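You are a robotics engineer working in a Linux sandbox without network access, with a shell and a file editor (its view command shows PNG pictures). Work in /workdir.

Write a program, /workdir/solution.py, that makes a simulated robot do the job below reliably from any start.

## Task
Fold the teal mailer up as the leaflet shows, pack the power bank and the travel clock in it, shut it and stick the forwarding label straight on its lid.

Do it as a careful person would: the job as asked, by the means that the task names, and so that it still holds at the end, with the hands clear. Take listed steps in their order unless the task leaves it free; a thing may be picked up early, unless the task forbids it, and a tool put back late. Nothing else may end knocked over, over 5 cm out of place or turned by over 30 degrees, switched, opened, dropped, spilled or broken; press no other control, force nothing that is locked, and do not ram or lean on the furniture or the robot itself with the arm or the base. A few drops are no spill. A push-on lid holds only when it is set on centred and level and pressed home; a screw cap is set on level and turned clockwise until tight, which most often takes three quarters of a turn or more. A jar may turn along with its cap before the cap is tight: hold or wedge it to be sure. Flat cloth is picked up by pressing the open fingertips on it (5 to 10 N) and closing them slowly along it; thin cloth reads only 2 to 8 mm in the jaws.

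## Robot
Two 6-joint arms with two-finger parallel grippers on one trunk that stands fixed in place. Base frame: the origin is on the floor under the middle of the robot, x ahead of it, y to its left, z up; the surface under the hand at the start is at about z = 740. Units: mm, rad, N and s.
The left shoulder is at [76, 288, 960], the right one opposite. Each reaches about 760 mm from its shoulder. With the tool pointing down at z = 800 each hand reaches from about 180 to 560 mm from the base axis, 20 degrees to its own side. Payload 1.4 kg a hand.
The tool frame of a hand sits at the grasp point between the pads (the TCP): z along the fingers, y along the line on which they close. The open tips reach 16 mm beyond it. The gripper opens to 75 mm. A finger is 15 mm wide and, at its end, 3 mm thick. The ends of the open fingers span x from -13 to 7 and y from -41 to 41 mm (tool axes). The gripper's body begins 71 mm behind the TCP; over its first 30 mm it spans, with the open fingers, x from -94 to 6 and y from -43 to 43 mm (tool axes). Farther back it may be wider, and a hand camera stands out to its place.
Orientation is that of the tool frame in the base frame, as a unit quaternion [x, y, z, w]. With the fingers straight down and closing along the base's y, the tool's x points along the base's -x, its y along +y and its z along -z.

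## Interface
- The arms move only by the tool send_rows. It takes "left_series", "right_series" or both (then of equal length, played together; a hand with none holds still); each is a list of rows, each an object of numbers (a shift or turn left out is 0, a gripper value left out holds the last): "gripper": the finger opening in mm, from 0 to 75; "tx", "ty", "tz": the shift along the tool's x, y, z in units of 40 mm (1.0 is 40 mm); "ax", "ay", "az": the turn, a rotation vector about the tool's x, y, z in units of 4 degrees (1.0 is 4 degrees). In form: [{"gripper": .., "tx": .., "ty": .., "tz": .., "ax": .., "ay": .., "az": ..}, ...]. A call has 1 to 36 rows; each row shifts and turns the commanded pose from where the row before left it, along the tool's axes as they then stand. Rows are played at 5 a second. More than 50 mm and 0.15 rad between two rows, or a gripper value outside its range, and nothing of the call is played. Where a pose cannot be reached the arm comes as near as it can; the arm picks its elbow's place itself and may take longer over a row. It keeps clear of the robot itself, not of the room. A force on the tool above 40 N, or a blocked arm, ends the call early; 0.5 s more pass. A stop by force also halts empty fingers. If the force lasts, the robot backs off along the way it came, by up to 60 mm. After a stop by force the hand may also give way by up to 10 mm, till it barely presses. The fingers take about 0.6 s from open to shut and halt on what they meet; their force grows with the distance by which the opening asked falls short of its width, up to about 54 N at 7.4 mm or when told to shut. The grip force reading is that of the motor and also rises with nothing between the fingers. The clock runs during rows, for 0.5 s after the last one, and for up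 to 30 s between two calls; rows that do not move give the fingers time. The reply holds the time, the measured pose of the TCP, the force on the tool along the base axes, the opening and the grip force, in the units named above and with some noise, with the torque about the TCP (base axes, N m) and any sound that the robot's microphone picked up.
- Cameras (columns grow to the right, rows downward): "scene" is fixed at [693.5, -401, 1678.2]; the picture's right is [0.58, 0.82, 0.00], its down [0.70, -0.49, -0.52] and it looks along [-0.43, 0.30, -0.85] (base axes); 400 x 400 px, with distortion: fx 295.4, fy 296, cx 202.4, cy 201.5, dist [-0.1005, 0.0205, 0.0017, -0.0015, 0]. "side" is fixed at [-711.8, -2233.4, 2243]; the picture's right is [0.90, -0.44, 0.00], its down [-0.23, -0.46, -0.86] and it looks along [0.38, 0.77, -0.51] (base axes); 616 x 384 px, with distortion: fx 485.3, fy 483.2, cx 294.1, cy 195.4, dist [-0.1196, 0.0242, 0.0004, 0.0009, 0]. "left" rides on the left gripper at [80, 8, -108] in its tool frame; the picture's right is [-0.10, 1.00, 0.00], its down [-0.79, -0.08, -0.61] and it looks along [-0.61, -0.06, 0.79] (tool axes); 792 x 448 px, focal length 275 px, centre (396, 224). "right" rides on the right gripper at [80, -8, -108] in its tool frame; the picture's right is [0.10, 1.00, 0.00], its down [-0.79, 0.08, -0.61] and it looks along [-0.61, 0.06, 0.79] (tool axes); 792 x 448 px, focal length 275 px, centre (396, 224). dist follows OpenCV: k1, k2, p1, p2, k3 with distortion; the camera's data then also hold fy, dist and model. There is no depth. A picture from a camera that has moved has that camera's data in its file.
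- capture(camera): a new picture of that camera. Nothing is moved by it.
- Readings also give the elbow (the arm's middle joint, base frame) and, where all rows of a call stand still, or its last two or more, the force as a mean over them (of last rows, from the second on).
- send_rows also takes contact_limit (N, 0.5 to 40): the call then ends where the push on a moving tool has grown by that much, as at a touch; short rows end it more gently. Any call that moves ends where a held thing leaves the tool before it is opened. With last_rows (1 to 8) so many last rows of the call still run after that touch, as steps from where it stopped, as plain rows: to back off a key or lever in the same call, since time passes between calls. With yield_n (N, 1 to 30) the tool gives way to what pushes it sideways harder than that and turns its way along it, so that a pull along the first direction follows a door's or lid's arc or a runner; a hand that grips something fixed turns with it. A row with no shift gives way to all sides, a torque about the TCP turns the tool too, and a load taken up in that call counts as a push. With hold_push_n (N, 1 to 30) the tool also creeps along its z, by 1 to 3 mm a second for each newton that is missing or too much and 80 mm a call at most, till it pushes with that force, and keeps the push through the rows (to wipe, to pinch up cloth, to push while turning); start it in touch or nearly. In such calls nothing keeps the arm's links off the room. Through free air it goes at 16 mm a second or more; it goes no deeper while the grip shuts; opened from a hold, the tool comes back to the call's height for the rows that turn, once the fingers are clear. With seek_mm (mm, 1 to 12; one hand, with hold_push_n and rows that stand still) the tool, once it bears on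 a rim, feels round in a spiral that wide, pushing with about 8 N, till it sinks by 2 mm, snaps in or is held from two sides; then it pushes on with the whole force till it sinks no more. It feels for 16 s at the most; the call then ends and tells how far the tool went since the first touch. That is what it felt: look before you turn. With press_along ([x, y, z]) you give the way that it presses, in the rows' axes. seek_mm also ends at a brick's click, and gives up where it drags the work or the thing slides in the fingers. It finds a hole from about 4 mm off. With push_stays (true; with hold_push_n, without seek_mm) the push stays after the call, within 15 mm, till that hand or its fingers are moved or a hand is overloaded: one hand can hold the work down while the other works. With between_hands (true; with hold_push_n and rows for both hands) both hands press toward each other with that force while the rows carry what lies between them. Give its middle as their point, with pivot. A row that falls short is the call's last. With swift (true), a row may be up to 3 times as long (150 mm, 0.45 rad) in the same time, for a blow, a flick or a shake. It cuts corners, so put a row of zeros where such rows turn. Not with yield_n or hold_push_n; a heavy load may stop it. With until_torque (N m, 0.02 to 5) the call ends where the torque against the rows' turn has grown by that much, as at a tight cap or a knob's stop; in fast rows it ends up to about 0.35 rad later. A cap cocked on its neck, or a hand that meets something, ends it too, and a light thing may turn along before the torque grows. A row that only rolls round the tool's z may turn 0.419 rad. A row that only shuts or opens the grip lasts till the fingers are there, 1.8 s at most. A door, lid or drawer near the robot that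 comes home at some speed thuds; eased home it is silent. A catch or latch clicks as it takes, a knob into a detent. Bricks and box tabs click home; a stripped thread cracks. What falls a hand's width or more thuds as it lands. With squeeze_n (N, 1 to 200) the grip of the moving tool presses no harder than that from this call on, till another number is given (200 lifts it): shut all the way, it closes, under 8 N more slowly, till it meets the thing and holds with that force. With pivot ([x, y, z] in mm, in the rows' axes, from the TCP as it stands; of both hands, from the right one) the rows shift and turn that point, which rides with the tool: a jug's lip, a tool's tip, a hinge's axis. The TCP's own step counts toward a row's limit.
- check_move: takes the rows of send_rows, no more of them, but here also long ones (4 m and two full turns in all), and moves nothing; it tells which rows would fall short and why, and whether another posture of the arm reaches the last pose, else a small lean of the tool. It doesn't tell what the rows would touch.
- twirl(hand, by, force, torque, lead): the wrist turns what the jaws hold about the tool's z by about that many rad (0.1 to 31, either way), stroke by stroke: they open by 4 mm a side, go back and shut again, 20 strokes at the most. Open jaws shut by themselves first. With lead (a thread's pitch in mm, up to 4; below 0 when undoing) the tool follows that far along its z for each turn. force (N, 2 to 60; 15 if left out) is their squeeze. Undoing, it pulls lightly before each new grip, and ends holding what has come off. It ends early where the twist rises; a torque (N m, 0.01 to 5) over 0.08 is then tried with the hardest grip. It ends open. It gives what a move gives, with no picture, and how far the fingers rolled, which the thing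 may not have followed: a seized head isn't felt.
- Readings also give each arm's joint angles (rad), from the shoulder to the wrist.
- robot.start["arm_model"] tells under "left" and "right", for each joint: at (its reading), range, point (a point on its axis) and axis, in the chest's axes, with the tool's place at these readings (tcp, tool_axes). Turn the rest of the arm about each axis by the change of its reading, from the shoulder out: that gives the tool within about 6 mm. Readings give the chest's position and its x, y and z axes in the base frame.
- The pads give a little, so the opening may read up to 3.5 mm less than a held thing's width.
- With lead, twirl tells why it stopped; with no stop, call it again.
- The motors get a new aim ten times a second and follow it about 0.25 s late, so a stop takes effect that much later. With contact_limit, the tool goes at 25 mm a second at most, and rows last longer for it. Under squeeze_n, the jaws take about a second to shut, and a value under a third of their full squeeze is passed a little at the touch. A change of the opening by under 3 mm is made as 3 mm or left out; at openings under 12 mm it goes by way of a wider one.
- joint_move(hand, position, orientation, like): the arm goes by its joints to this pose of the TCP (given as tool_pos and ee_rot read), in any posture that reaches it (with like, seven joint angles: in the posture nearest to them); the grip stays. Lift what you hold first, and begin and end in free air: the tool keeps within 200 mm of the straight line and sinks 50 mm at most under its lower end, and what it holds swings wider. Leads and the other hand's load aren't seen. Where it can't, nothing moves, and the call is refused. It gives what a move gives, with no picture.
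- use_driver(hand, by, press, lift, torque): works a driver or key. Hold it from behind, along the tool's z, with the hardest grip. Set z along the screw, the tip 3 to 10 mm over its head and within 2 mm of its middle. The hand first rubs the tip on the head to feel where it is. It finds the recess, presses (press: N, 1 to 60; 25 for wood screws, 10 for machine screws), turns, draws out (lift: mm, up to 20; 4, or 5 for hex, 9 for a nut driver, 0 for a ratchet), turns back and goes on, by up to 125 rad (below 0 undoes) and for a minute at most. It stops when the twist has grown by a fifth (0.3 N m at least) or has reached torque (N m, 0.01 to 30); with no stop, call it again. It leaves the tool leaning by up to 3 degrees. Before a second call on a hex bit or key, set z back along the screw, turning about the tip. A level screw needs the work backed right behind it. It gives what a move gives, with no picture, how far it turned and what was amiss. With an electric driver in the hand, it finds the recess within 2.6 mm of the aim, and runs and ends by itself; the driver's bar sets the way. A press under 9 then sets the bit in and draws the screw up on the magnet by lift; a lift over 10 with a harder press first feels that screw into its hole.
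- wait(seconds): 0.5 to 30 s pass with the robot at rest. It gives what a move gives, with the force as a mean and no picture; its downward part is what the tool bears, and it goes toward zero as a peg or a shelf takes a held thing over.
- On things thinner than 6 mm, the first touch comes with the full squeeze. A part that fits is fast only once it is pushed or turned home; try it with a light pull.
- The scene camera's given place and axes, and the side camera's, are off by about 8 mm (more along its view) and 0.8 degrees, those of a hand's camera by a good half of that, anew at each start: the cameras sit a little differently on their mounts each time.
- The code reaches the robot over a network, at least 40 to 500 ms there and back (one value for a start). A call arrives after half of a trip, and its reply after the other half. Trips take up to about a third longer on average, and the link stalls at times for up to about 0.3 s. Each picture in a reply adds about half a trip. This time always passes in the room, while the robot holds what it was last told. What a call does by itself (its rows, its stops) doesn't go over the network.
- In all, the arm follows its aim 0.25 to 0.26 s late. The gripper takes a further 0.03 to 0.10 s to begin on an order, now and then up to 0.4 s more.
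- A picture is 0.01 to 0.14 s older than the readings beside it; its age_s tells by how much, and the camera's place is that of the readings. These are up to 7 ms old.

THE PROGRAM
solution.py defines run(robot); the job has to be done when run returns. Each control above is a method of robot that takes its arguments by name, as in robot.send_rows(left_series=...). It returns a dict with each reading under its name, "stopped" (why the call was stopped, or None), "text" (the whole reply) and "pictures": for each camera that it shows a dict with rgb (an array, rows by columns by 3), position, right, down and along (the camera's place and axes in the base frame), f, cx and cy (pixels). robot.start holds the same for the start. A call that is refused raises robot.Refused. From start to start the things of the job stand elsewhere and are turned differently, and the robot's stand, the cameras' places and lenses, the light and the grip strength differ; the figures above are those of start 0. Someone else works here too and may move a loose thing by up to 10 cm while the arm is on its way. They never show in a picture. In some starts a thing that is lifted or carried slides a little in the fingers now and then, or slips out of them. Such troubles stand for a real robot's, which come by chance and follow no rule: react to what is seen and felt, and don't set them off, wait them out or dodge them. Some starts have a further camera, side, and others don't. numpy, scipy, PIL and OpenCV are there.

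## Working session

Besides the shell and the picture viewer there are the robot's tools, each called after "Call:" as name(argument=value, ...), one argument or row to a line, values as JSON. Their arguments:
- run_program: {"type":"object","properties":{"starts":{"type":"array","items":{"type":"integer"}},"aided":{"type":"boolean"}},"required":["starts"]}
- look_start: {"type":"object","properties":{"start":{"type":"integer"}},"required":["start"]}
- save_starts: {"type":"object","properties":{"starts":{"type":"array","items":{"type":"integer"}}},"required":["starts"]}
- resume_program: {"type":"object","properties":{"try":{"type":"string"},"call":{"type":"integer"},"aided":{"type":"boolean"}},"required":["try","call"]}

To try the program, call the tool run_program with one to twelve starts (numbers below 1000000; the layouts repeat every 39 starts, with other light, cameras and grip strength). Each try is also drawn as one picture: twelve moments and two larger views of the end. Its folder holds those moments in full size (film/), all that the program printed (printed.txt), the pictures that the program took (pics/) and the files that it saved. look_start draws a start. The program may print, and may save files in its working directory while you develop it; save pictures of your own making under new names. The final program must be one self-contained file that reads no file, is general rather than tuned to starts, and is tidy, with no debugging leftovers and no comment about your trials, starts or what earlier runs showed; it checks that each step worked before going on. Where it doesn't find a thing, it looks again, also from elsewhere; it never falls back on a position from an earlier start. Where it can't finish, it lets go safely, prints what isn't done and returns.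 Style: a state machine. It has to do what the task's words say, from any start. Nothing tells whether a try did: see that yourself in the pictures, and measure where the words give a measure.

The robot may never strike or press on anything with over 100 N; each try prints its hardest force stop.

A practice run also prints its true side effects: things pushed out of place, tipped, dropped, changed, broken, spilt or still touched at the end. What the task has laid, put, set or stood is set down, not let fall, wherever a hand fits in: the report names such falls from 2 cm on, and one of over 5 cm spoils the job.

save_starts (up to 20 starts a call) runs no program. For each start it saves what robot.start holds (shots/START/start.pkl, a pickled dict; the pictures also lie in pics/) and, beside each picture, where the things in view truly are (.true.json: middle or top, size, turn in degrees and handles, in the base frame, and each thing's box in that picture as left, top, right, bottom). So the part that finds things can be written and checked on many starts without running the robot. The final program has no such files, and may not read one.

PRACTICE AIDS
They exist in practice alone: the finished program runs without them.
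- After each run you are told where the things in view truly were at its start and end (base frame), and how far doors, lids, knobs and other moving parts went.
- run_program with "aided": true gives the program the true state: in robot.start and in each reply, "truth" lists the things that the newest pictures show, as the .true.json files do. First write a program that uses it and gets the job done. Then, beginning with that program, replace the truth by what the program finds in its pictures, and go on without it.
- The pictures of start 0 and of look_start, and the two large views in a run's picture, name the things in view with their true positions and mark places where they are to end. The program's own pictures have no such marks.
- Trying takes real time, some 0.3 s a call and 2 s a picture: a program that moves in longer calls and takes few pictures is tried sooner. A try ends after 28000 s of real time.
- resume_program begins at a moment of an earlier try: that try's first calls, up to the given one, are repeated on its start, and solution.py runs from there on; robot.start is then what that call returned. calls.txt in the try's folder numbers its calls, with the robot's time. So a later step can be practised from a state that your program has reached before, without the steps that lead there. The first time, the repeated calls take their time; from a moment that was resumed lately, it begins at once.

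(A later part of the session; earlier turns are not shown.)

```bash
cd /workdir; cat src/job.py
```

```text
# ---------------------------------------------------------------- the job

class State(enum.Enum):
    SURVEY = 'finding the things'
    RAISE_EAR = 'raising a front ear'
    RAISE_FRONT = 'raising the front wall'
    FOLD_FRONT = 'folding the front wall'
    FOLD_BACK = 'folding the back wall'
    FOLD_EARS = 'folding the ears'
    ROLL_SIDES = 'rolling in the sides'
    PACK = 'packing the power bank and the travel clock'
    BEND_TUCK = 'folding the tuck flap'
    CURL_WINGS = 'folding the wings'
    SHUT = 'shutting the lid'
    PEEL_LABEL = 'peeling off the label'
    LAY_LABEL = 'laying the label on the lid'
    PRESS_LABEL = 'pressing the label down'
    FINISH = 'checking the parcel'
    RECOVER = 'letting go and looking again'
    GIVE_UP = 'giving up'
    DONE = 'done'


class Job(Bench):
    """The state machine. Each state checks its own goal: it moves on if that is met, else works and comes up again."""
    MOST_VISITS = 14

    def __init__(self, robot):
        super().__init__(robot)
        self.troubles = Setback, robot.Refused
        self.state = self.pending = State.SURVEY
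        self.visits, self.tries, self.staged = Counter(), Counter(), None
        self.items = [Thing('power bank', (46, 88, 17), 'white', 8), Thing('travel clock', (54, 72, 18), 'red', 7)]
        self.label = Thing('forwarding label', (*2 * LABEL, 0), 'white', 0)
        self.rolled, self.parked, self.packed, self.former = set(), set(), {}, {}

    def run(self):
        while self.state is not State.DONE:
            self.state = self.step(self.state)

    def step(self, state):
        self.visits[state] += 1
        if state not in (State.RECOVER, State.GIVE_UP):
            self.pending = state
        if self.visits[state] > self.MOST_VISITS * (1 + (state is State.RECOVER)):
            return State.GIVE_UP
        try:
            return getattr(self, state.name.lower())()
        except self.troubles as trouble:
            print(f'While {state.value}: {trouble}.')
            return State.DONE if state is State.GIVE_UP else State.RECOVER

    def measure(self, name, bar):
        """The angle of a crease, known well enough to tell on which side of a bar it lies."""
        if not self.inspect(name, np.clip(abs(self.belief.angle(name) - bar) / 2.5, 3.5, 6)):
            self.belief.expect(name, self.former.pop(name, self.belief.angle(name)), 25)
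            if not self.inspect(name, 5):
                raise Setback(f'cannot make out how the {name} stands')
        return self.belief.angle(name)

    def short(self, name, least):
        """Whether a crease needs more work; each finished try lowers the bar a little."""
        least -= 3 * self.tries[name]
        return self.measure(name, least) < least

    def expect(self, **angles):
        """A stroke is about to bring creases to some angles, or may fail to."""
        for name, angle in angles.items():
            self.former[name] = self.belief.angle(name)
            self.belief.expect(name, angle, max(12, abs(angle - self.former[name]) / 4))

    def site(self, fold, loss=None):
        """A place with room for a fold, a stroke and a hold for it; items that are in the way are set aside."""
        loose = [item for item in self.unpacked if item.name not in self.parked]
        with self.planner.ignoring(item.name for item in loose):
            place, work, hold = self.planner.station(fold, self.hold, loss)
            swept = [rim_at(place, work.shapes)]
            if loose and not self.belief.lies_at(place):
                swept.append(rim_at(self.planner.passage(place), self.belief.shape))
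        for item in loose:
            gaps = [item.block.gaps(points).min() for points in swept]
            gaps += [(item.block.gaps(stroke.balls[0]) - Bulk.RADII).min() for stroke in (work, hold) if stroke]
            if min(gaps) < 18:
                self.pick(item, ANY_GRIP)
                self.set_aside()
        return place, work, hold

    def stage(self, fold, loss=None):
        """Bring the mailer to where a fold has room and hold it there. Gives the stroke for it, another if it comes up again."""
        if fold is self.staged and self.latest:
            self.planner.failures[self.latest.key] += 1
        self.staged, self.latest = fold, None
        place, work, hold = self.site(fold, loss)
        for _ in range(12):
            if self.belief.lies_at(place):
                break
            if self.belief.angle('front') > 70:
                self.carry(place, TRAY_CLAMP if len(self.rolled) == 2 else FRONT_CLAMP, hold)
            else:
                self.drag(place)
                place, work, hold = self.site(fold)
        else:
            raise Setback('the mailer will not go to its place')
        if hold:
            self.take(hold)
            self.bear()
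        else:
            self.release()
            self.stand_back([OTHER[work.hand]])
        return self.choose(fold.works, work.hand, work)

    # ---- finding things

    @property
    def unpacked(self):
        return [item for item in self.items if item.name not in self.packed]

    def survey(self):
        shots = self.overview()
        self.belief.put((400, 25, -90), 150, 100)
        if not (self.locate(shots[2], 150, range(0, 360, 30)) and self.locate(shots[3], 50, [0])):
            raise Setback('the mailer was not found')
        for shot in shots[:2] + shots[4:]:
            self.learn([shot], reaches=(24, 16, 10, 6))
        self.chart(shots)
        for hand in HANDS:
            self.stand_back([OTHER[hand]])
            weights, closer = np.zeros(Belief.SIZE), []
            weights[Belief.ARM[hand]] = 1 / ArmModel.SPREAD
            for _ in range(5):
                target = apply(self.belief.box(), self.planner.random.uniform((-90, -70, 0), (90, 90, 0)))
                outlooks = self.outlooks([hand], target, lambda shot: self.belief.gain(shot, weights), distance=(150, 230), count=12)
                closer.append(self.view(outlooks))
                self.notice(closer[-1], 0.3, 0.1)
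            self.belief.see_fingertips(closer + [shot for shot in shots if shot.hand == hand])
        self.chart(shots)
        for thing in self.items + [self.label]:
            if thing.pose is None:
                self.seek(thing)
                self.chart(shots)
        return State.RAISE_EAR

    def chart(self, shots):
        """Note where the things are, and where the table is bare."""
        for shot in shots:
            self.belief.aim(shot, self.belief.mean)
        for thing in self.items + [self.label]:
            self.spot(thing, shots)
        self.planner.ground = Ground(shots, self.belief.box() @ BLANK.frames(self.belief.shape), self.planner.blocks.values())

    def spot(self, thing, shots):
        """Look in some pictures for an item on the table, or for the label on its feeder, with its x axis pointing off it."""
        grounds = [(FEEDER_TOP, 'dark')] if thing is self.label else [(TABLE_Z, 'table')]
        matches = [(*match, shot) for shot in shots for ground in grounds for match in thing.find(shot, *ground)]
        if not matches:
            return False
        _, pose, shot = min(matches, key=lambda match: match[0])
        if thing is self.label:
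            sides = np.array([[(way * x, y, 0) for x in (50, 70, 90) for y in (-30, 0, 30)] for way in BOTH])
            dark = Colours(sample(shot.image, shot.pixels(apply(pose, sides)))).dark.mean(1)
            thing.pose = pose @ frame(rot_z(180 * dark.argmin()))
            self.planner.blocks['feeder'] = Block(thing.pose @ frame(None, (-49, 0, -38)), (60, 60, 38))
        else:
            thing.put(pose)
            self.planner.blocks[thing.name] = thing.block
        return True

    def seek(self, thing):
        """Look for a thing where it was last seen, then all over the table."""
        last = (430, 350 if thing is self.label else -300, TABLE_Z) if thing.pose is None else thing.pose[:3, 3]
        places = sorted(itertools.product((320, 560), range(-440, 441, 220), [TABLE_Z]), key=lambda place: np.linalg.norm(np.subtract(place, last)))
        for target in np.array([last] + places):
            hand = max(self.free_hands, key=lambda hand: SIDE[hand] * target[1])
            self.stand_back([OTHER[hand]])
            if self.spot(thing, [self.gaze(hand, target)]):
                return
        raise Setback(f'the {thing.name} was not found')

    # ---- folding the tray

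    def raise_ear(self):
        if not self.short(FIRST_EAR, 19):
            return State.RAISE_FRONT
        stroke = self.stage(RAISE_EAR)
        self.approach(stroke)
        self.expect(**{FIRST_EAR: 20})
        self.leg(stroke, 'press', rest=2)
        self.leg(stroke, 'shut', rest=3, squeeze_n=13)
        self.leg(stroke, 'roll', angle=7, rest=2)
        self.leg(stroke, 'open', rest=1)
        self.leg(stroke, 'leave', squeeze_n=200)
        self.look(stroke.hand, 4, 1.5)
        return State.RAISE_EAR

    def bite(self, stroke, **angles):
        """Take a flap by its faces."""
        self.approach(stroke)
        self.expect(**angles)
        self.leg(stroke, 'in', step=6, rest=1)
        self.leg(stroke, 'shut', rest=3)
        self.shut_on(stroke.hand, 1, 5)

    def swing(self, stroke, iron, **angles):
        """Fold a bitten flap over, iron its crease for some seconds, and ease it back to where it will stay."""
        self.expect(**angles)
        self.leg(stroke, 'over', step=9, rest=1)
        if iron:
            self.press(stroke, 'iron', rest=1)
            self.rig.pause(iron)
        self.leg(stroke, 'back', step=8, rest=2)
        self.rig.grip(stroke.hand, 36)
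        self.leg(stroke, 'leave')
        self.look(stroke.hand, 10, 3)

    def raise_front(self):
        if not self.short('front', 36):
            return State.FOLD_FRONT
        if self.short(FIRST_EAR, 17):
            return State.RAISE_EAR
        stroke = self.stage(RAISE_FRONT)
        self.bite(stroke, **{FIRST_EAR: 25})
        self.release()
        self.stand_back([OTHER[stroke.hand]])
        self.swing(stroke, 0, front=45)
        return State.RAISE_FRONT

    def fold_front(self):
        if not self.short('front', 82) and self.tries['front']:
            return State.FOLD_BACK
        stroke = self.stage(FOLD_FRONT)
        self.bite(stroke)
        self.swing(stroke, 8, front=90, front_earL=-20, front_earR=-20)
        self.tries['front'] += 1
        return State.FOLD_FRONT

    def cramped(self, fold):
        """Whether a fold has little or no room anywhere."""
        try:
            return self.site(fold)[1].margin < Planner.SNUG
        except NoRoom:
            return True

    def fold_back(self):
        """Where the flat lid leaves no room to iron the crease, the wall is raised half way first."""
        if not self.short('back', 80) and self.tries['back']:
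            return State.FOLD_EARS
        half = self.belief.angle('back') < 30 and self.cramped(FOLD_BACK) and not self.cramped(RAISE_BACK)
        stroke = self.stage(RAISE_BACK if half else FOLD_BACK)
        ear, other = ('back_ear' + end for end in 'RL'[::int(np.sign(stroke.values['along'][0]))])
        if stroke.legs['in'].raised:
            self.steer(frame(None, 30 * UP))
            self.belief.lift(24, 4)
        self.bite(stroke, **{ear: 10})
        self.belief.lift(0, 0)
        stroke.reshape(BLANK.changed(self.belief.shape, back=stroke.shapes[0, BLANK.index['back']]))
        goals = {self.hold.hand: self.anchor, stroke.hand: self.belief.box() @ stroke.legs['shut'].poses}
        self.rig.play({hand: self.rig.along(hand, goal, step=8) for hand, goal in goals.items()}, rest=2)
        self.release()
        self.stand_back([OTHER[stroke.hand]])
        self.swing(stroke, 0 if half else 8, back=45 if half else 86, **{ear: 0, other: 0 if half else -14})
        self.tries['back'] += not half
        return State.FOLD_BACK

    def poke(self, fold, **angles):
        stroke = self.stage(fold)
        self.approach(stroke)
        self.expect(**angles)
        self.follow(stroke, 'over')
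        self.leg(stroke, 'back', step=8)
        self.leg(stroke, 'leave')
        self.belief.loosen(0, 0, 4)
        self.look(stroke.hand)

    def lying(self, end):
        """Whether a side still lies on the table."""
        return sum(map(self.belief.angle, side_panels(end)[:3])) < LYING

    def open_ear(self, ends):
        """An ear, at some ends, that would be in the way of its side."""
        return next((ear for ear in sorted(FOLD_EAR) if ear[-1] in ends and self.lying(ear[-1]) and self.short(ear, 80)), None)

    def fold_ears(self):
        ear = self.open_ear('LR')
        if ear is None:
            return State.ROLL_SIDES
        wing = {'wing' + ear[-1]: self.belief.angle('wing' + ear[-1])} if ear.startswith('back') else {}
        self.poke(FOLD_EAR[ear], **{ear: 88}, **wing)
        self.tries[ear] += 1
        return State.FOLD_EARS

    def roll_sides(self):
        end = next((end for end in 'LR' if end not in self.rolled), None)
        if end is None:
            return State.PACK
        if self.rig.clicks >= 2:
            self.belief.lock(front=89.5, back=89.5, **dict(zip(side_panels(end), (89.5, 82, 97.5, 89.5, 89.5))))
            self.rolled.add(end)
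            self.rig.clicks = 0
            self.look(ROLL[end].stations[0][0], 6, 2)
        elif self.open_ear(end):
            return State.FOLD_EARS
        elif self.measure('wing' + end, 9) > 9:
            stroke = self.stage(FLATTEN[end])
            self.bite(stroke)
            self.swing(stroke, 0, **{'wing' + end: 0})
        elif not self.rolled and self.short('back', 85):
            self.nudge(self.stage(NUDGE))
        else:
            self.roll(end, self.stage(ROLL[end]))
        return State.ROLL_SIDES

    def nudge(self, stroke):
        self.approach(stroke)
        self.expect(back=87)
        self.leg(stroke, 'push', step=8, rest=2)
        self.leg(stroke, 'leave', step=6)
        self.look(stroke.hand)
        self.tries['back'] += 1

    def roll(self, end, stroke):
        """Get a finger under a side, tilting the mailer if that side lies flat, and roll it in."""
        hand, near, panels = stroke.hand, stroke.legs['near'], side_panels(end)[:3]
        if self.lying(end):
            self.latest = stroke
            self.travel(hand, self.belief.box() @ near.poses[0], near.openings[0])
            self.look(hand)
            box, edge = self.belief.box(), -SIGN[end] * FLOOR_X * X
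            self.steer(box @ placed(rot_y(-8 * SIGN[end]), edge, edge) @ inverse(box))
            self.rig.move(hand, box @ backed(near.poses[1], [0, -30]), step=8, rest=2)
            self.bear()
            self.expect(**dict(zip(panels, (50, 10, 3))))
        else:
            self.approach(stroke)
        self.leg(stroke, 'up', step=8)
        self.follow(stroke, 'over')
        self.expect(**dict(zip(panels, (51, 53, 62))))
        for i in range(3):
            self.leg(stroke, 'down', slice(i, i + 1), step=5, rest=1)
< truncated lines 341-358 >
...          break
        self.leg(stroke, 'loose', step=5, angle=4, rest=1, squeeze_n=200)
        self.leg(stroke, 'leave')
        if self.rig.clicks < 2:
            raise Setback('the tabs did not click home')

    # ---- packing

    def grasp(self, item, kinds):
        """The first of some kinds of grip for which there is room, and a stroke that takes an item with it."""
        take = thing_stroke(inverse(self.belief.box()) @ item.pose, item.half)
        with self.planner.ignoring([item.name]):
            for kind in kinds:
                stroke = self.planner.best([Family(take, **kind)], 'right')
                if stroke and (stroke.margin > 2 or kind is kinds[-1]):
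                    return kind, stroke
        raise Setback(f'the {item.name} is out of reach')

    def moved(self, item, stroke):
        """Look whether an item is still where a stroke has it; the stroke follows a small shift."""
        before, box, shot = item.pose, self.belief.box(), self.rig.shot(stroke.hand)
        if not (self.spot(item, [shot]) or item.stays(shot, 6)):
            self.seek(item)
            return True
        stroke.shift(inverse(box) @ item.pose @ inverse(before) @ box)
        return (np.array(apart(before, item.pose)) > (14, 10)).any()

    def pick(self, item, *kinds):
        """Take an item up from the table. Gives the kind of grip."""
        self.release()
        self.stand_back(['left'])
        for _ in range(5):
            kind, stroke = self.grasp(item, kinds)
            near = stroke.legs['near']
            self.travel('right', self.belief.box() @ near.poses[0], near.openings[0])
            if not self.moved(item, stroke):
                self.arrive(stroke, 'near', slice(1, None), tolerance=2)
                if not self.moved(item, stroke):
                    break
        else:
            raise Setback(f'the {item.name} does not stay put')
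        self.leg(stroke, 'near', slice(1, None))
        self.leg(stroke, 'in', step=6, rest=2)
        self.rig.grip('right', 0, rest=6, squeeze_n=25)
        self.loads['right'] = Load(item, stroke, item.points_in(self.arms['right'].tool))
        del self.planner.blocks[item.name]
        self.check_load()
        self.leg(stroke, 'near', slice(1, None), rest=1)
        self.check_load()
        return kind

    def check_load(self):
        item = self.loads['right'].thing
        if abs(self.arms['right'].width - 2 * item.half[0]) > 8:
            del self.loads['right']
            item.pose = frame(item.pose[:3, :3], (*self.arms['right'].tool[:2, 3], TABLE_Z))
            raise Setback(f'the {item.name} is not in the fingers')

    def set_down(self, stroke):
        self.check_load()
        self.leg(stroke, 'in', step=5, rest=2)
        self.rig.grip('right', stroke.legs['in'].openings[0], squeeze_n=200)
        del self.loads['right']
        self.leg(stroke, 'near', slice(None, None, -1), rest=1)

    def set_aside(self):
        """Put the item that is held on the table, well out of the mailer's way and where it can be taken up for packing."""
        item, grip, _ = self.loads['right']
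        box, planner, options = self.belief.box(), self.planner, []
        kinds = dict(skew=[0], **grip.kept('facing', 'lean', 'tilt', 'along')), dict(LEVEL_GRIP, lean=PACKING_LEANS[:1])
        room = np.minimum(planner.table_room(PARKING), 85)
        worth = 3 * room + np.minimum(np.linalg.norm(PARKING[:, :2] - FLAT_PLACE[:2], axis=1), 400)
        for rank, place in enumerate(PARKING[np.argsort(-worth)[:(room > 55).sum()]]):
            for pose in frame(rot_z(np.array([65, 90, 115, 245, 270, 295])), place):
                down, up = (planner.best([Family(thing_stroke(inverse(box) @ pose, item.half), **kind)], 'right') for kind in kinds)
                if down:
                    options.append((min(down.score, up.score if up else -50) - 0.3 * rank, down, pose))
            if rank > 5 and any(score > 0 for score, _, _ in options):
                break
        if not options:
            raise Setback(f'there is no room to set the {item.name} down')
        _, stroke, pose = max(options, key=lambda option: option[0])
        self.travel('right', box @ stroke.legs['near'].poses[1], 0)
        self.set_down(stroke)
        item.pose = pose
        planner.blocks[item.name] = item.block
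        self.parked.add(item.name)

    def inside(self, item, shot):
        """Whether a picture shows an item in the mailer; notes the floor that it covers."""
        cells = item.cells_inside(shot, self.belief.box(), self.belief.shape)
        if len(cells) > 25:
            self.packed[item.name] = cells
            self.planner.blocks.pop(item.name, None)
        return item.name in self.packed

    def slot_for(self, item):
        """Where in the mailer an item goes: beside the other if there is room, else on it."""
        filled = np.concatenate([np.zeros((0, 3)), *self.packed.values()])
        overlap, x = min(((np.abs(filled[:, 0] - x) < item.half[0] - 3).sum(), x) for x in (-SLOT, SLOT))
        pose = frame(None, (x, 4, CARD / 2 + (filled[:, 2].max() if overlap > 20 else 0)))
        return Family(thing_stroke(pose, item.half, 8), facing=BOTH, lean=PACKING_LEANS, tilt=[-10 * np.sign(x)], skew=[0], along=[0])

    def pack(self):
        if not self.unpacked:
            return State.BEND_TUCK
        item = self.unpacked[0]
        if item.name not in self.planner.blocks:
            shot = self.gaze('right', self.belief.box()[:3, 3])
            self.notice(shot)
            if not self.inside(item, shot):
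                self.seek(item)
            return State.PACK
        stroke = self.stage(Fold([self.slot_for(item)], [], PACKING_PLACE, hands=['right']))
        if self.pick(item, dict(LEVEL_GRIP, **stroke.kept('lean')), ANY_GRIP) is ANY_GRIP:
            self.set_aside()
            return State.PACK
        self.approach(stroke)
        self.set_down(stroke)
        self.inside(item, self.rig.shot('right'))
        return State.PACK

    # ---- shutting

    def bend_tuck(self):
        if not self.short('tuck', 50):
            return State.CURL_WINGS
        stroke = self.stage(BEND_TUCK)
        self.bite(stroke)
        self.swing(stroke, 0, tuck=58, lid=0)
        self.tries['tuck'] += 1
        return State.BEND_TUCK

    def curl_wings(self):
        for end in 'LR':
            wing = 'wing' + end
            if self.short(wing, 84):
                stroke = self.stage(CURL[end])
                self.approach(stroke)
                self.expect(**{wing: 88})
                self.follow(stroke, 'over', slice(1, None), tolerance=6, most=12)
                self.leg(stroke, 'shut', step=5, rest=3, squeeze_n=15)
                self.leg(stroke, 'back', step=6, squeeze_n=200)
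                self.leg(stroke, 'leave')
                self.belief.loosen(0, 0, 4)
                self.look(stroke.hand)
                self.tries[wing] += 1
                return State.CURL_WINGS
        return State.SHUT

    def shut(self):
        if not self.short('lid', 86):
            return State.FINISH if self.visits[State.PRESS_LABEL] else State.PEEL_LABEL
        if self.belief.angle('lid') > 76:
            self.take(self.stage(PRESS_LID))
            self.release()
            self.expect(lid=89)
            self.tries['lid'] += 1
            return State.SHUT
        peels = self.peels()
        stroke = self.stage(SHUT, lambda place: self.peel_for(peels, place)[0] if peels else 0)
        self.approach(stroke)
        self.expect(lid=90, tuck=90)
        offset = self.follow(stroke, 'over', slice(1, None), 3, rest=1)
        for name in ('shut', 'swing', 'lower', 'press'):
            offset = self.follow(stroke, name, tolerance=3, offset=offset, rest=1)
        self.leg(stroke, 'leave', step=6)
        self.look(stroke.hand, 6, 2)
        return State.SHUT

    # ---- the label

    def laying(self, grip):
        """The strokes that can lay the label after another has taken it."""
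        return [Family(lay_stroke, slope=(25, 30, 35), **grip.kept(*LABEL_HOLD))]

    def peels(self):
        """The best stroke that takes the label for each way of having it in the fingers, the best first."""
        edge = inverse(self.belief.box()) @ self.label.pose @ frame(None, (LABEL[0] - OVERHANG) * X)
        shape, best = BLANK.changed(self.belief.shape, lid=90), {}
        for stroke in self.planner.strokes([Family(peel_stroke(edge), **LABEL_GRIP)], self.belief.box(), shape, ['left'], count=40, limit=400):
            best.setdefault(np.r_[tuple(stroke.kept(*LABEL_HOLD).values())].tobytes(), stroke)
        return list(best.values())

    def peel_for(self, peels, place):
        """The peel that best suits the shut mailer at a place, and how much worse it and its laying are than need be."""
        shape, best = BLANK.changed(self.belief.shape, lid=90), (60.0, None)
        for peel in peels:
            loss = peels[0].score - peel.score
            if loss < best[0]:
                for lay in self.planner.strokes(self.laying(peel), box_at(place), shape, ['left']):
                    best = min(best, (loss + Planner.AMPLE - lay.score, peel), key=lambda option: option[0])
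        return best

    def peel_label(self):
        self.stand_back()
        self.seek(self.label)
        stroke = self.peel_for(self.peels(), self.belief.place)[1]
        if stroke is None:
            raise Setback('the left hand has no room to take the label and lay it')
        near = stroke.legs['near']
        self.travel('left', self.belief.box() @ near.poses[0], near.openings[0])
        self.arrive(stroke, 'near', slice(1, None))
        if self.visits[State.PEEL_LABEL] < 3 and not self.label.stays(self.rig.shot('left')):
            raise Setback('the label has moved')
        self.arrive(stroke, 'in', step=6)
        for i in range(4):
            self.leg(stroke, 'shut', slice(i, i + 1), step=3, rest=1)
        self.rig.grip('left', 0)
        self.loads['left'] = Load(self.label, stroke, self.label.points_in(self.belief.box() @ stroke.legs['in'].poses[0]))
        self.leg(stroke, 'peel', step=5, rest=4)
        self.leg(stroke, 'lift', step=5, rest=1)
        return State.LAY_LABEL

    def see_label(self, pose, hinge=None):
        """The pose of the label in a frame that it should have, over the lid, if it can be seen there."""
        for _ in range(3):
            shot = self.gaze('right', pose[:3, 3], 215)
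            self.notice(shot)
            for _, seen in self.label.find(shot.within(pose), 0, 'card', hinge):
                if np.linalg.norm(seen[:3, 3]) < 50:
                    return frame(rot_z(wrap(2 * heading(seen[:3, 0])) / 2), seen[:3, 3])
        return None

    def lay_label(self):
        if 'left' not in self.loads:
            return State.PEEL_LABEL
        stroke, arm = self.choose(self.laying(self.loads['left'].stroke), 'left'), self.arms['left']
        side, lean, along = (stroke.values[name][0] for name in LABEL_HOLD)
        tip = vectors(LABEL[0] - LABEL_BITE, along, 0)
        self.travel('left', self.belief.box() @ stroke.legs['near'].poses[0], 0)
        self.arrive(stroke, 'near', slice(1, None), step=6)
        seen = self.see_label(arm.tool @ inverse(label_grip(side, lean, 0, tip)), 0.75 * tip)
        if seen is None:
            if self.spot(self.label, [self.gaze('left', self.label.pose[:3, 3])]):
                del self.loads['left']
            raise Setback('the label is not to be seen in the fingers')
        stroke.shift(LABEL_PLACE @ inverse(seen) @ inverse(LABEL_PLACE))
        self.arrive(stroke, 'down', slice(0, 1), step=4)
        self.leg(stroke, 'down', slice(1, None), step=4, rest=1)
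        self.take(self.choose(PIN, 'right'))
        self.rig.grip('left', 10)
        del self.loads['left']
        self.leg(stroke, 'out', step=4, rest=1)
        return State.PRESS_LABEL

    def press_label(self):
        for dabs in DABS:
            self.release()
            self.stand_back(['left'])
            self.take(self.choose(dabs, 'right'))
        self.release()
        return State.FINISH

    # ---- ending

    def finish(self):
        seen = self.see_label(self.belief.box() @ LABEL_PLACE)
        if self.measure('lid', 76) < 76:
            return State.SHUT
        if seen is None or (np.array(apart(seen, np.eye(4))) > (15, 5)).any():
            print('Not done: the label is not seen to lie straight in its place.')
        self.stand_back()
        return State.DONE

    def back_off(self, hand):
        """Bring a hand up from the work, by the first way that is open to it; an empty one opens."""
        arm = self.arms[hand]
        ways = [lifted(arm.tool, 50), frame(None, (30, 0, 50)) @ arm.tool]
        if hand not in self.loads:
            self.rig.grip(hand, min(arm.width + 30, WIDE), squeeze_n=200)
            ways.insert(0, backed(arm.tool, 60)[0])
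        for goal in ways:
            q, spare = arm.model.solve(goal)
            if spare > 0 and self.planner.body_gap(Bulk.centres(arm.chain.forward(q), arm.width)) > 5:
                self.rig.move(hand, goal, step=8)
                break

    def let_go(self):
        """Bring both hands clear."""
        self.hold = None
        self.belief.lift(0, 0)
        for hand, arm in self.arms.items():
            if arm.tool[2, 3] < TABLE_Z + 200:
                self.back_off(hand)
        self.stand_back()
        if 'right' in self.loads:
            self.set_aside()
        for hand in HANDS:
            self.go_home(hand)

    def unload(self, hand):
        """Leave what a hand holds on bare table."""
        arm, places = self.arms[hand], PARKING * (1, -SIDE[hand], 1)
        tool = frame(DOWN, places[self.planner.table_room(places).argmax()])
        depth = max(-apply(frame(DOWN), self.loads[hand].points)[:, 2].min(), 18)
        self.travel(hand, lifted(tool, depth + 45), 0)
        self.rig.move(hand, lifted(tool, depth), step=5, rest=2)
        self.rig.grip(hand, WIDE, squeeze_n=200)
        del self.loads[hand]
        self.rig.move(hand, lifted(arm.tool, 70))

    def recover(self):
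        self.let_go()
        if self.pending is not State.SURVEY:
            self.belief.loosen(10, 4, 7)
            shots = self.overview()
            if not any([self.notice(shot) for shot in shots[len(shots) // 3:]]):
                raise Setback('the mailer does not look as it should')
            for item in self.unpacked:
                self.spot(item, shots)
        return self.pending

    def give_up(self):
        states = list(State)
        print('Not done:', ', '.join(state.value for state in states[states.index(self.pending):states.index(State.FINISH)]))
        with suppress(*self.troubles):
            self.let_go()
        for hand in list(self.loads):
            self.unload(hand)
        self.stand_back()
        return State.DONE


def run(robot):
    Job(robot).run()
```

```bash
cd /workdir; sed -n 338,362p src/job.py; cat src/estimate.py; cat src/edges.py
```

```text
        self.expect(**dict(zip(panels, (51, 53, 62))))
        for i in range(3):
            self.leg(stroke, 'down', slice(i, i + 1), step=5, rest=1)
        self.release()
        self.stand_back([OTHER[hand]])
        self.seat(stroke)

    def seat(self, stroke):
        """Pinch a rolled side and rock it till its tabs click; pinching it aslant frees tabs that catch on the floor."""
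        caught = True
        for _ in range(5):
            self.leg(stroke, 'wide' if caught else 'loose', step=5, angle=4, rest=1)
            self.rig.grip(stroke.hand, 0, rest=4, squeeze_n=30)
            self.leg(stroke, 'level', angle=2.5, rest=3)
            self.shut_on(stroke.hand, 6, 28)
            caught = self.arms[stroke.hand].width > 11
            if not caught and self.rig.clicks < 2:
                self.leg(stroke, 'seat', angle=2.5, rest=2)
            self.leg(stroke, 'ease', rest=1)
            if self.rig.clicks >= 2:
                break
        self.leg(stroke, 'loose', step=5, angle=4, rest=1, squeeze_n=200)
        self.leg(stroke, 'leave')
        if self.rig.clicks < 2:
            raise Setback('the tabs did not click home')


# ---------------------------------------------------------------- what is believed about arms and mailer

TIP = np.array([6.0, 39.2, 15.0])


class Edges:
    """Places in one picture at which the card's teal face should end, and where it was found to."""

    def __init__(self, shot, points, owner, pixels, normal):
        self.shot, self.points, self.owner, self.found, self.normal = shot, points, owner, pixels, normal
        self.seen, self.miss = np.ones(len(points), bool), np.zeros(len(points))

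    def seek(self, reach):
        """Look across each edge, within reach pixels."""
        if len(self.points):
            offsets = np.arange(-reach - 3, reach + 3.01, 0.5)
            line = Colours(sample(self.shot.image, self.found[:, None] + offsets[:, None] * self.normal[:, None]))
            inside, beyond, offsets = line.teal[:, :-12], line.teal[:, 9:-3], offsets[6:-6]
            drop = (line.tint[:, 5:-7] - line.tint[:, 7:-5]) / (np.abs(line.tint[:, :-12]) + 12)
            drop *= (inside > 0.15) & (beyond < inside - 0.12)
            self.miss, height = peaks(drop * np.exp(-(offsets / reach) ** 2 / 3), offsets)
            self.found, self.seen = self.found + self.miss[:, None] * self.normal, height > 0.08
        return self

    def agreement(self, pixels=1.5):
        return self.seen * np.exp(-(self.miss / pixels) ** 4)


class Belief:
    """One Gaussian over both arms' error terms, the mailer's place and its crease angles."""
    ARM = {'left': slice(0, ArmModel.SIZE), 'right': slice(ArmModel.SIZE, 2 * ArmModel.SIZE)}
    PLACE = slice(2 * ArmModel.SIZE, 2 * ArmModel.SIZE + 6)
    SHAPE = slice(PLACE.stop, PLACE.stop + BLANK.count)
    SIZE = SHAPE.stop
    WOBBLE = np.array([0.7, 0.7, 0.7, 0.2, 0.2, 0.2])
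    locked = frozenset(['floor'])

    def __init__(self, models):
        self.models = models
        self.mean = np.r_[ArmModel.MEAN, ArmModel.MEAN, 400, 0, TABLE_Z + CARD / 2, 0, 0, -90, np.zeros(BLANK.count)]
        self.cov = np.diag(np.r_[ArmModel.SPREAD, ArmModel.SPREAD, 30, 30, 0.05, 0.02, 0.02, 8,
                                 np.full(BLANK.count, 0.02)] ** 2)

    def box(self, mean=None):
        place = (self.mean if mean is None else mean)[self.PLACE]
        return frame(rot_z(place[5]) @ rot_exp(np.radians([place[3], place[4], 0])), place[:3])

    @property
    def place(self):
        return self.mean[self.PLACE][[0, 1, 5]]

    @property
    def shape(self):
        return self.mean[self.SHAPE]

    def lies_at(self, places):
        miss = places - self.place
        return (np.hypot(miss[..., 0], miss[..., 1]) < 9) & (np.abs(wrap(miss[..., 2])) < 3)

    def angle(self, name):
        return self.shape[BLANK.index[name]]

    def doubt(self, name):
        i = self.SHAPE.start + BLANK.index[name]
        return np.sqrt(self.cov[i, i])

    def reset(self, i, value, spread):
        self.cov[i, :] = self.cov[:, i] = 0
        self.cov[i, i], self.mean[i] = spread ** 2, value

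    def expect(self, name, angle, spread):
        self.reset(self.SHAPE.start + BLANK.index[name], angle, spread)

    def put(self, place, shift, twist):
        for k, value, spread in zip((0, 1, 5), place, (shift, shift, twist)):
            self.reset(self.PLACE.start + k, value, spread)

    def lock(self, **angles):
        """Some creases are held at these angles from now on."""
        self.locked |= set(angles)
        for name, angle in angles.items():
            self.expect(name, angle, 1.0)

    def lift(self, height, slack):
        """The mailer is this high over the table and level, give or take some millimetres and degrees."""
        for k, value in ((2, TABLE_Z + CARD / 2 + height), (3, 0), (4, 0)):
            self.reset(self.PLACE.start + k, value, slack + 0.02)

    def loosen(self, shift, twist, bend):
        """Allow for the mailer having shifted and turned, and for its folded creases having moved."""
        spreads = np.zeros(self.SIZE)
        spreads[self.PLACE] = shift, shift, 0, 0, 0, twist
        spreads[self.SHAPE] = np.where(np.abs(self.shape) > 8, bend, 0.3) * ~np.isin(BLANK.names, list(self.locked))
        self.cov += np.diag(spreads ** 2)

    def gain(self, shot, weights):
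        """By how much a planned shot would lessen the doubt about some of the state."""
        jacobian = self.aim(shot, self.mean)
        J, wobble = self.linearise(self.edges(shot, self.mean), jacobian, self.mean)
        J = np.c_[J, wobble]
        H = J.T @ J / 9 + np.diag(np.r_[np.zeros(self.SIZE), self.WOBBLE ** -2])
        H[:self.SIZE, :self.SIZE] += np.linalg.inv(self.cov)
        return weights @ (np.sqrt(np.diag(self.cov)) - np.sqrt(np.diag(np.linalg.inv(H))[:self.SIZE]))

    def see_fingertips(self, shots):
        """Fix the camera's place on the hand from where it sees the open fingertips."""
        hand, pixels = shots[0].hand, fingertip_pixels([shot.image for shot in shots])
        if pixels is None:
            return
        model, part, mean = self.models[hand], self.ARM[hand], self.mean.copy()

        def pixels_at(terms):
            return shots[0].lens.project(apply(inverse(model.true_mount(terms)), [TIP * (1, -1, 1), TIP])).ravel()
        for _ in range(4):
            now = pixels_at(mean[part])
            H = np.zeros((4, self.SIZE))
            for k in range(24, 30):
                H[:, part.start + k] = (pixels_at(mean[part] + 0.01 * np.eye(ArmModel.SIZE)[k]) - now) / 0.01
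            gain = self.cov @ H.T @ np.linalg.inv(H @ self.cov @ H.T + 0.3 ** 2 * np.eye(4))
            mean = self.mean + gain @ (pixels.ravel() - now + H @ (mean - self.mean))
        if np.abs(pixels_at(mean[part]) - pixels.ravel()).max() < 1.5:
            self.adopt(mean, self.cov - gain @ H @ self.cov)

    def aim(self, shot, mean, wobble=np.zeros(6)):
        """Put a shot's camera where a state has it. Gives the camera's change with the arm's terms."""
        C, J = self.models[shot.hand].camera(mean[self.ARM[shot.hand]], shot.q, shot.load, shot.lean)
        shot.camera = frame(rot_exp(np.radians(wobble[3:])) @ C[:3, :3], C[:3, 3] + wobble[:3])
        return J

    def edges(self, shot, mean, panels=None):
        """The edges that a shot should show: those against anything but card, and those whose brown cut is in view."""
        lens, frames = shot.lens, BLANK.frames(mean[self.SHAPE])
        to_camera = inverse(shot.camera) @ self.box(mean)
        eye = inverse(to_camera)[:3, 3]
        index = np.arange(len(BLANK.owner)) if panels is None else np.flatnonzero(panels[BLANK.owner])
        seen = apply(to_camera, apply(frames[BLANK.owner[index]], BLANK.edge[index]))
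        shown = lens.shows(seen)
        index = index[shown][~shot.hidden(seen[shown])]
        panel, cut = frames[BLANK.owner[index]], BLANK.neighbour[index] < 0
        middle, face = apply(panel, BLANK.edge[index]), panel[:, :3, 2]
        along, outward = rotate(panel[:, :3, :3], BLANK.along[index]), rotate(panel[:, :3, :3], BLANK.outward[index])
        distance = np.linalg.norm(middle - eye, axis=1, keepdims=True)
        sight = (middle - eye) / distance
        across = unit(cross(along, sight) + 1e-9)
        across *= np.where((across * outward).sum(1, keepdims=True) < 0, -1, 1)
        step, rise = distance / lens.focal[0] * across, (across * face).sum(1)
        near, far = -np.sign((sight * face).sum(1)) * CARD / 2, np.sign(rise) * CARD / 2
        stripe = cut * np.abs((far - near) * rise) * lens.focal[0] / distance[:, 0]
        rim = middle + far[:, None] * face
        own, inside, just, farther = (BLANK.cast(frames, eye, targets).min(0) for targets in (
            middle - 0.5 * outward, middle - 2.5 * step, rim + 2 * step, rim + 5 * step))
        keep = (own > 1 - 4 / distance[:, 0]) & (inside < 1 + 16 / distance[:, 0]) & (np.abs((along * sight).sum(1)) < 0.97)
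        keep &= np.isinf(just) & np.isinf(farther) | (stripe > 1.5) & (just > 1 - 2 / distance[:, 0])
        lift = np.where(cut, near, far)[keep, None]
        pixels, ahead, aside = (lens.project(apply(to_camera, (middle + shift)[keep] + lift * face[keep]))
                                for shift in (0, along, step))
        normal = unit((ahead - pixels)[:, ::-1] * (1, -1) + 1e-9)
        normal *= np.sign(((aside - pixels) * normal).sum(1, keepdims=True))
        return Edges(shot, BLANK.edge[index[keep]] + lift * UP, BLANK.owner[index[keep]], pixels, normal)

    def linearise(self, edges, camera_jacobian, mean):
        """Work out the edges' misses in pixels. Gives their change with the state and with the picture's wobble."""
        lens, C, box = edges.shot.lens, edges.shot.camera, self.box(mean)
        frames = box @ BLANK.frames(mean[self.SHAPE])
        world = apply(frames[edges.owner], edges.points)
        seen = apply(inverse(C), world)
        seen[:, 2] = np.maximum(seen[:, 2], 5.0)
        edges.miss = ((edges.found - lens.project(seen)) * edges.normal).sum(1)
        scaled = edges.normal * lens.focal / seen[:, 2:]
        pull = np.c_[scaled, -(scaled * seen[:, :2]).sum(1) / seen[:, 2]] @ C[:3, :3].T
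        by_camera = -np.c_[pull, cross(world - C[:3, 3], pull)]
        J = np.zeros((len(world), self.SIZE))
        J[:, self.ARM[edges.shot.hand]] = by_camera @ camera_jacobian
        box_axes = np.c_[box[:3, :2], UP]
        J[:, self.PLACE] = np.c_[pull, np.radians(cross(world - box[:3, 3], pull) @ box_axes)]
        axes, pivots = rotate(frames[:, :3, :3], BLANK.axis), apply(frames, BLANK.pivot)
        swing = cross(world, pull) @ axes.T - pull @ cross(axes, pivots).T
        J[:, self.SHAPE] = np.radians(swing) * BLANK.carries[:, edges.owner].T
        J[:, self.SHAPE.start] = 0
        return J, by_camera * np.r_[1, 1, 1, np.radians([1, 1, 1])]

    def fit(self, shots, start, reaches, panels=None):
        """Fit the state to pictures, from a first guess. Gives mean, covariance and edges; the belief stays as it is."""
        size = self.SIZE + 6 * len(shots)
        prior, x = np.zeros((2, size))
        prior[:self.SIZE], x[:self.SIZE] = self.mean, start
        knowledge = np.diag(np.r_[np.zeros(self.SIZE), np.tile(self.WOBBLE ** -2, len(shots))])
        knowledge[:self.SIZE, :self.SIZE] = np.linalg.inv(self.cov)
        wobbles = [slice(first, first + 6) for first in range(self.SIZE, size, 6)]
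        for reach in reaches:
            for shot, part in zip(shots, wobbles):
                self.aim(shot, x, x[part])
            found = [self.edges(shot, x, panels).seek(reach) for shot in shots]
            for _ in range(3):
                H, g = knowledge.copy(), knowledge @ (prior - x)
                for part, edges in zip(wobbles, found):
                    J = np.zeros((len(edges.points), size))
                    J[:, :self.SIZE], J[:, part] = self.linearise(edges, self.aim(edges.shot, x, x[part]), x)
                    noise = 0.3 * reach
                    weight = edges.seen / noise ** 2 / (1 + (edges.miss / noise) ** 2)
                    H += J.T @ (J * weight[:, None])
                    g += J.T @ (edges.miss * weight)
                x = x + np.linalg.solve(H, g)
        return x[:self.SIZE], np.linalg.inv(H)[:self.SIZE, :self.SIZE], found

    def scan(self, shots, mean, i, panels):
        """The angle of a crease, within the doubt about it, at which some panels' edges meet the pictures, if any."""
        k, mean = self.SHAPE.start + i, mean.copy()
        spread = np.sqrt(self.cov[k, k])
        angles = self.mean[k] + 3.0 * np.arange(-int(0.9 * spread), int(0.9 * spread) + 1)
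        angles = angles[(angles > (-60 if 'ear' in BLANK.names[i] else -25)) & (angles < 130)]
        scores = -((angles - self.mean[k]) / spread) ** 2 / 2
        for n, mean[k] in enumerate(angles):
            scores[n] += sum((self.edges(shot, mean, panels).seek(4).agreement(3) - 0.4).sum() for shot in shots)
        return angles[scores.argmax()] if scores.max(initial=0) > 3.5 else None

    def interpret(self, shots, start=None, reaches=(16, 10, 6)):
        """Fit the panels that are known best, then scan the doubtful creases, then fit all that were plainly found."""
        doubtful = np.sqrt(np.diag(self.cov)[self.SHAPE]) > 6
        unknown = doubtful.copy()

        def known():
            return ~BLANK.carries[unknown].any(0)
        mean = self.fit(shots, self.mean if start is None else start, reaches, known())[0]
        for i in np.flatnonzero(doubtful):
            if known()[BLANK.parent[i]]:
                unknown[i] = False
                angle = self.scan(shots, mean, i, BLANK.carries[i] & known())
                unknown[i] = angle is None
                mean[self.SHAPE.start + i] = self.shape[i] if angle is None else angle
        fitted, cov, found = self.fit(shots, mean, (6, 4, 3), known())
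        vague = doubtful & ~unknown & ((np.abs(fitted - mean) > 9) | (np.diag(cov) > 3.5 ** 2))[self.SHAPE]
        if not vague.any():
            return fitted, cov, found
        unknown |= vague
        mean[self.SHAPE][vague] = self.shape[vague]
        return self.fit(shots, mean, (6, 4, 3), known())

    def adopt(self, mean, cov):
        self.mean, self.cov = mean.copy(), (cov + cov.T) / 2
        for hand in HANDS:
            self.models[hand].terms = self.mean[self.ARM[hand]].copy()


# ---------------------------------------------------------------- pictures

class Lens:
    """A hand camera's projection."""

    def __init__(self, picture):
        self.focal = np.array([picture['f'], picture.get('fy', picture['f'])], float)
        self.centre = np.array([picture['cx'], picture['cy']], float) - 0.5
        self.size = np.array(np.shape(picture['rgb'])[1::-1])

    def project(self, points):
        """Pixels of points given in the camera's frame."""
        return points[..., :2] / np.maximum(points[..., 2:], 1.0) * self.focal + self.centre

    def rays(self, pixels):
        flat = (np.asarray(pixels, float) - self.centre) / self.focal
        return np.concatenate([flat, np.ones_like(flat[..., :1])], -1)

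    def shows(self, points, margin=5):
        pixels = self.project(points)
        return (points[..., 2] > 20) & ((pixels >= margin) & (pixels < self.size - margin)).all(-1)


class Colours:
    """What an array of colours shows: card, table, the red clock, something white or something dark."""

    def __init__(self, rgb):
        r, g, b = np.moveaxis(rgb.astype(np.float32), -1, 0)
        self.tint, self.bright = g - r, np.maximum(r, g)
        self.teal, warm = self.tint / (g + r + 20), (r - b) / (r + b + 40)
        self.card = self.teal > 0.17
        self.red = (self.teal < -0.3) & (r > 50)
        self.table = (warm > 0.18) & (self.bright > 55) & ~self.red
        self.white = (warm < 0.16) & (np.abs(self.teal) < 0.1) & (self.bright > 105)
        self.dark = (self.bright < 100) & ~self.card & ~self.table & ~self.red


def sample(image, pixels):
    """Values of an image at a two-dimensional array of pixels."""
    pixels = np.clip(pixels, -1e4, 1e4).astype(np.float32)
    return cv2.remap(image, pixels[..., 0], pixels[..., 1], cv2.INTER_LINEAR, borderMode=cv2.BORDER_REPLICATE)


def peaks(strength, offsets):
    """Place and height of each row's highest peak, to a fraction of a step."""
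    rows = np.arange(len(strength))
    k = np.clip(strength.argmax(1), 1, strength.shape[1] - 2)
    a, b, c = strength[rows, k - 1], strength[rows, k], strength[rows, k + 1]
    shift = np.clip(0.5 * (a - c) / np.minimum(a - 2 * b + c, -1e-6), -1, 1)
    return offsets[k] + shift * (offsets[1] - offsets[0]), b


def fingertip_pixels(images):
    """The two open fingertips in a hand's pictures: the only things that stay dark in all of them."""
    parts = [image[140:260, 270:522] for image in images]
    liveliness = np.percentile([2.0 * part.max(-1) - part.min(-1) for part in parts], 70, axis=0)
    image = cv2.resize(liveliness.astype(np.float32), None, fx=4, fy=4, interpolation=cv2.INTER_LINEAR)
    tips = []
    for start in (0, 504):
        half = image[:, start:start + 504]
        dark, bright = np.percentile(half[-60:], 10), np.median(half[:160])
        count, labels, stats, _ = cv2.connectedComponentsWithStats((half < (dark + bright) / 2).astype(np.uint8))
        if count < 2:
            return None
        rows, columns = np.nonzero(labels == 1 + stats[1:, cv2.CC_STAT_AREA].argmax())
        cap = rows < rows.min() + 8
        tips.append(((columns[cap].mean() + start + 0.5) / 4 + 269.5, rows.min() / 4 + 139.5))
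    return np.array(tips)


class Shot:
    """A hand camera's picture, or one that is only planned, with the motor angles and the arms' bulk."""

    def __init__(self, arm, q, balls, image=None):
        self.hand, self.lens, self.q, self.load, self.lean = arm.hand, arm.lens, q, arm.model.load(q), arm.lean
        self.camera = arm.model.camera(arm.model.terms, q, self.load, self.lean)[0]
        self.image = image
        balls = np.reshape(apply(inverse(self.camera), balls), (-1, 3))
        radii = np.resize(Bulk.RADII, len(balls)) + 2
        ahead = (balls[:, 2] > 0) & (np.linalg.norm(balls, axis=1) > radii + 15)
        self.balls, self.radii = balls[ahead], radii[ahead]

    def hidden(self, points):
        """Whether an arm is in the way of points that are given in the camera's frame."""
        distance = np.linalg.norm(points, axis=-1, keepdims=True)
        along = points / distance @ self.balls.T
        return ((along < distance + self.radii) & ((self.balls ** 2).sum(1) - along ** 2 < self.radii ** 2)).any(-1)

    def pixels(self, points):
        return self.lens.project(apply(inverse(self.camera), points))

    def within(self, pose):
        """The same shot with its camera given in another frame."""
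        twin = copy(self)
        twin.camera = inverse(pose) @ self.camera
        return twin

    def on_level(self, pixels, z):
        """Where the rays through pixels meet a height."""
        rays = self.lens.rays(pixels) @ self.camera[:3, :3].T
        return self.camera[:3, 3] + rays * (z - self.camera[2, 3]) / np.minimum(rays[..., 2:], -0.02)
```

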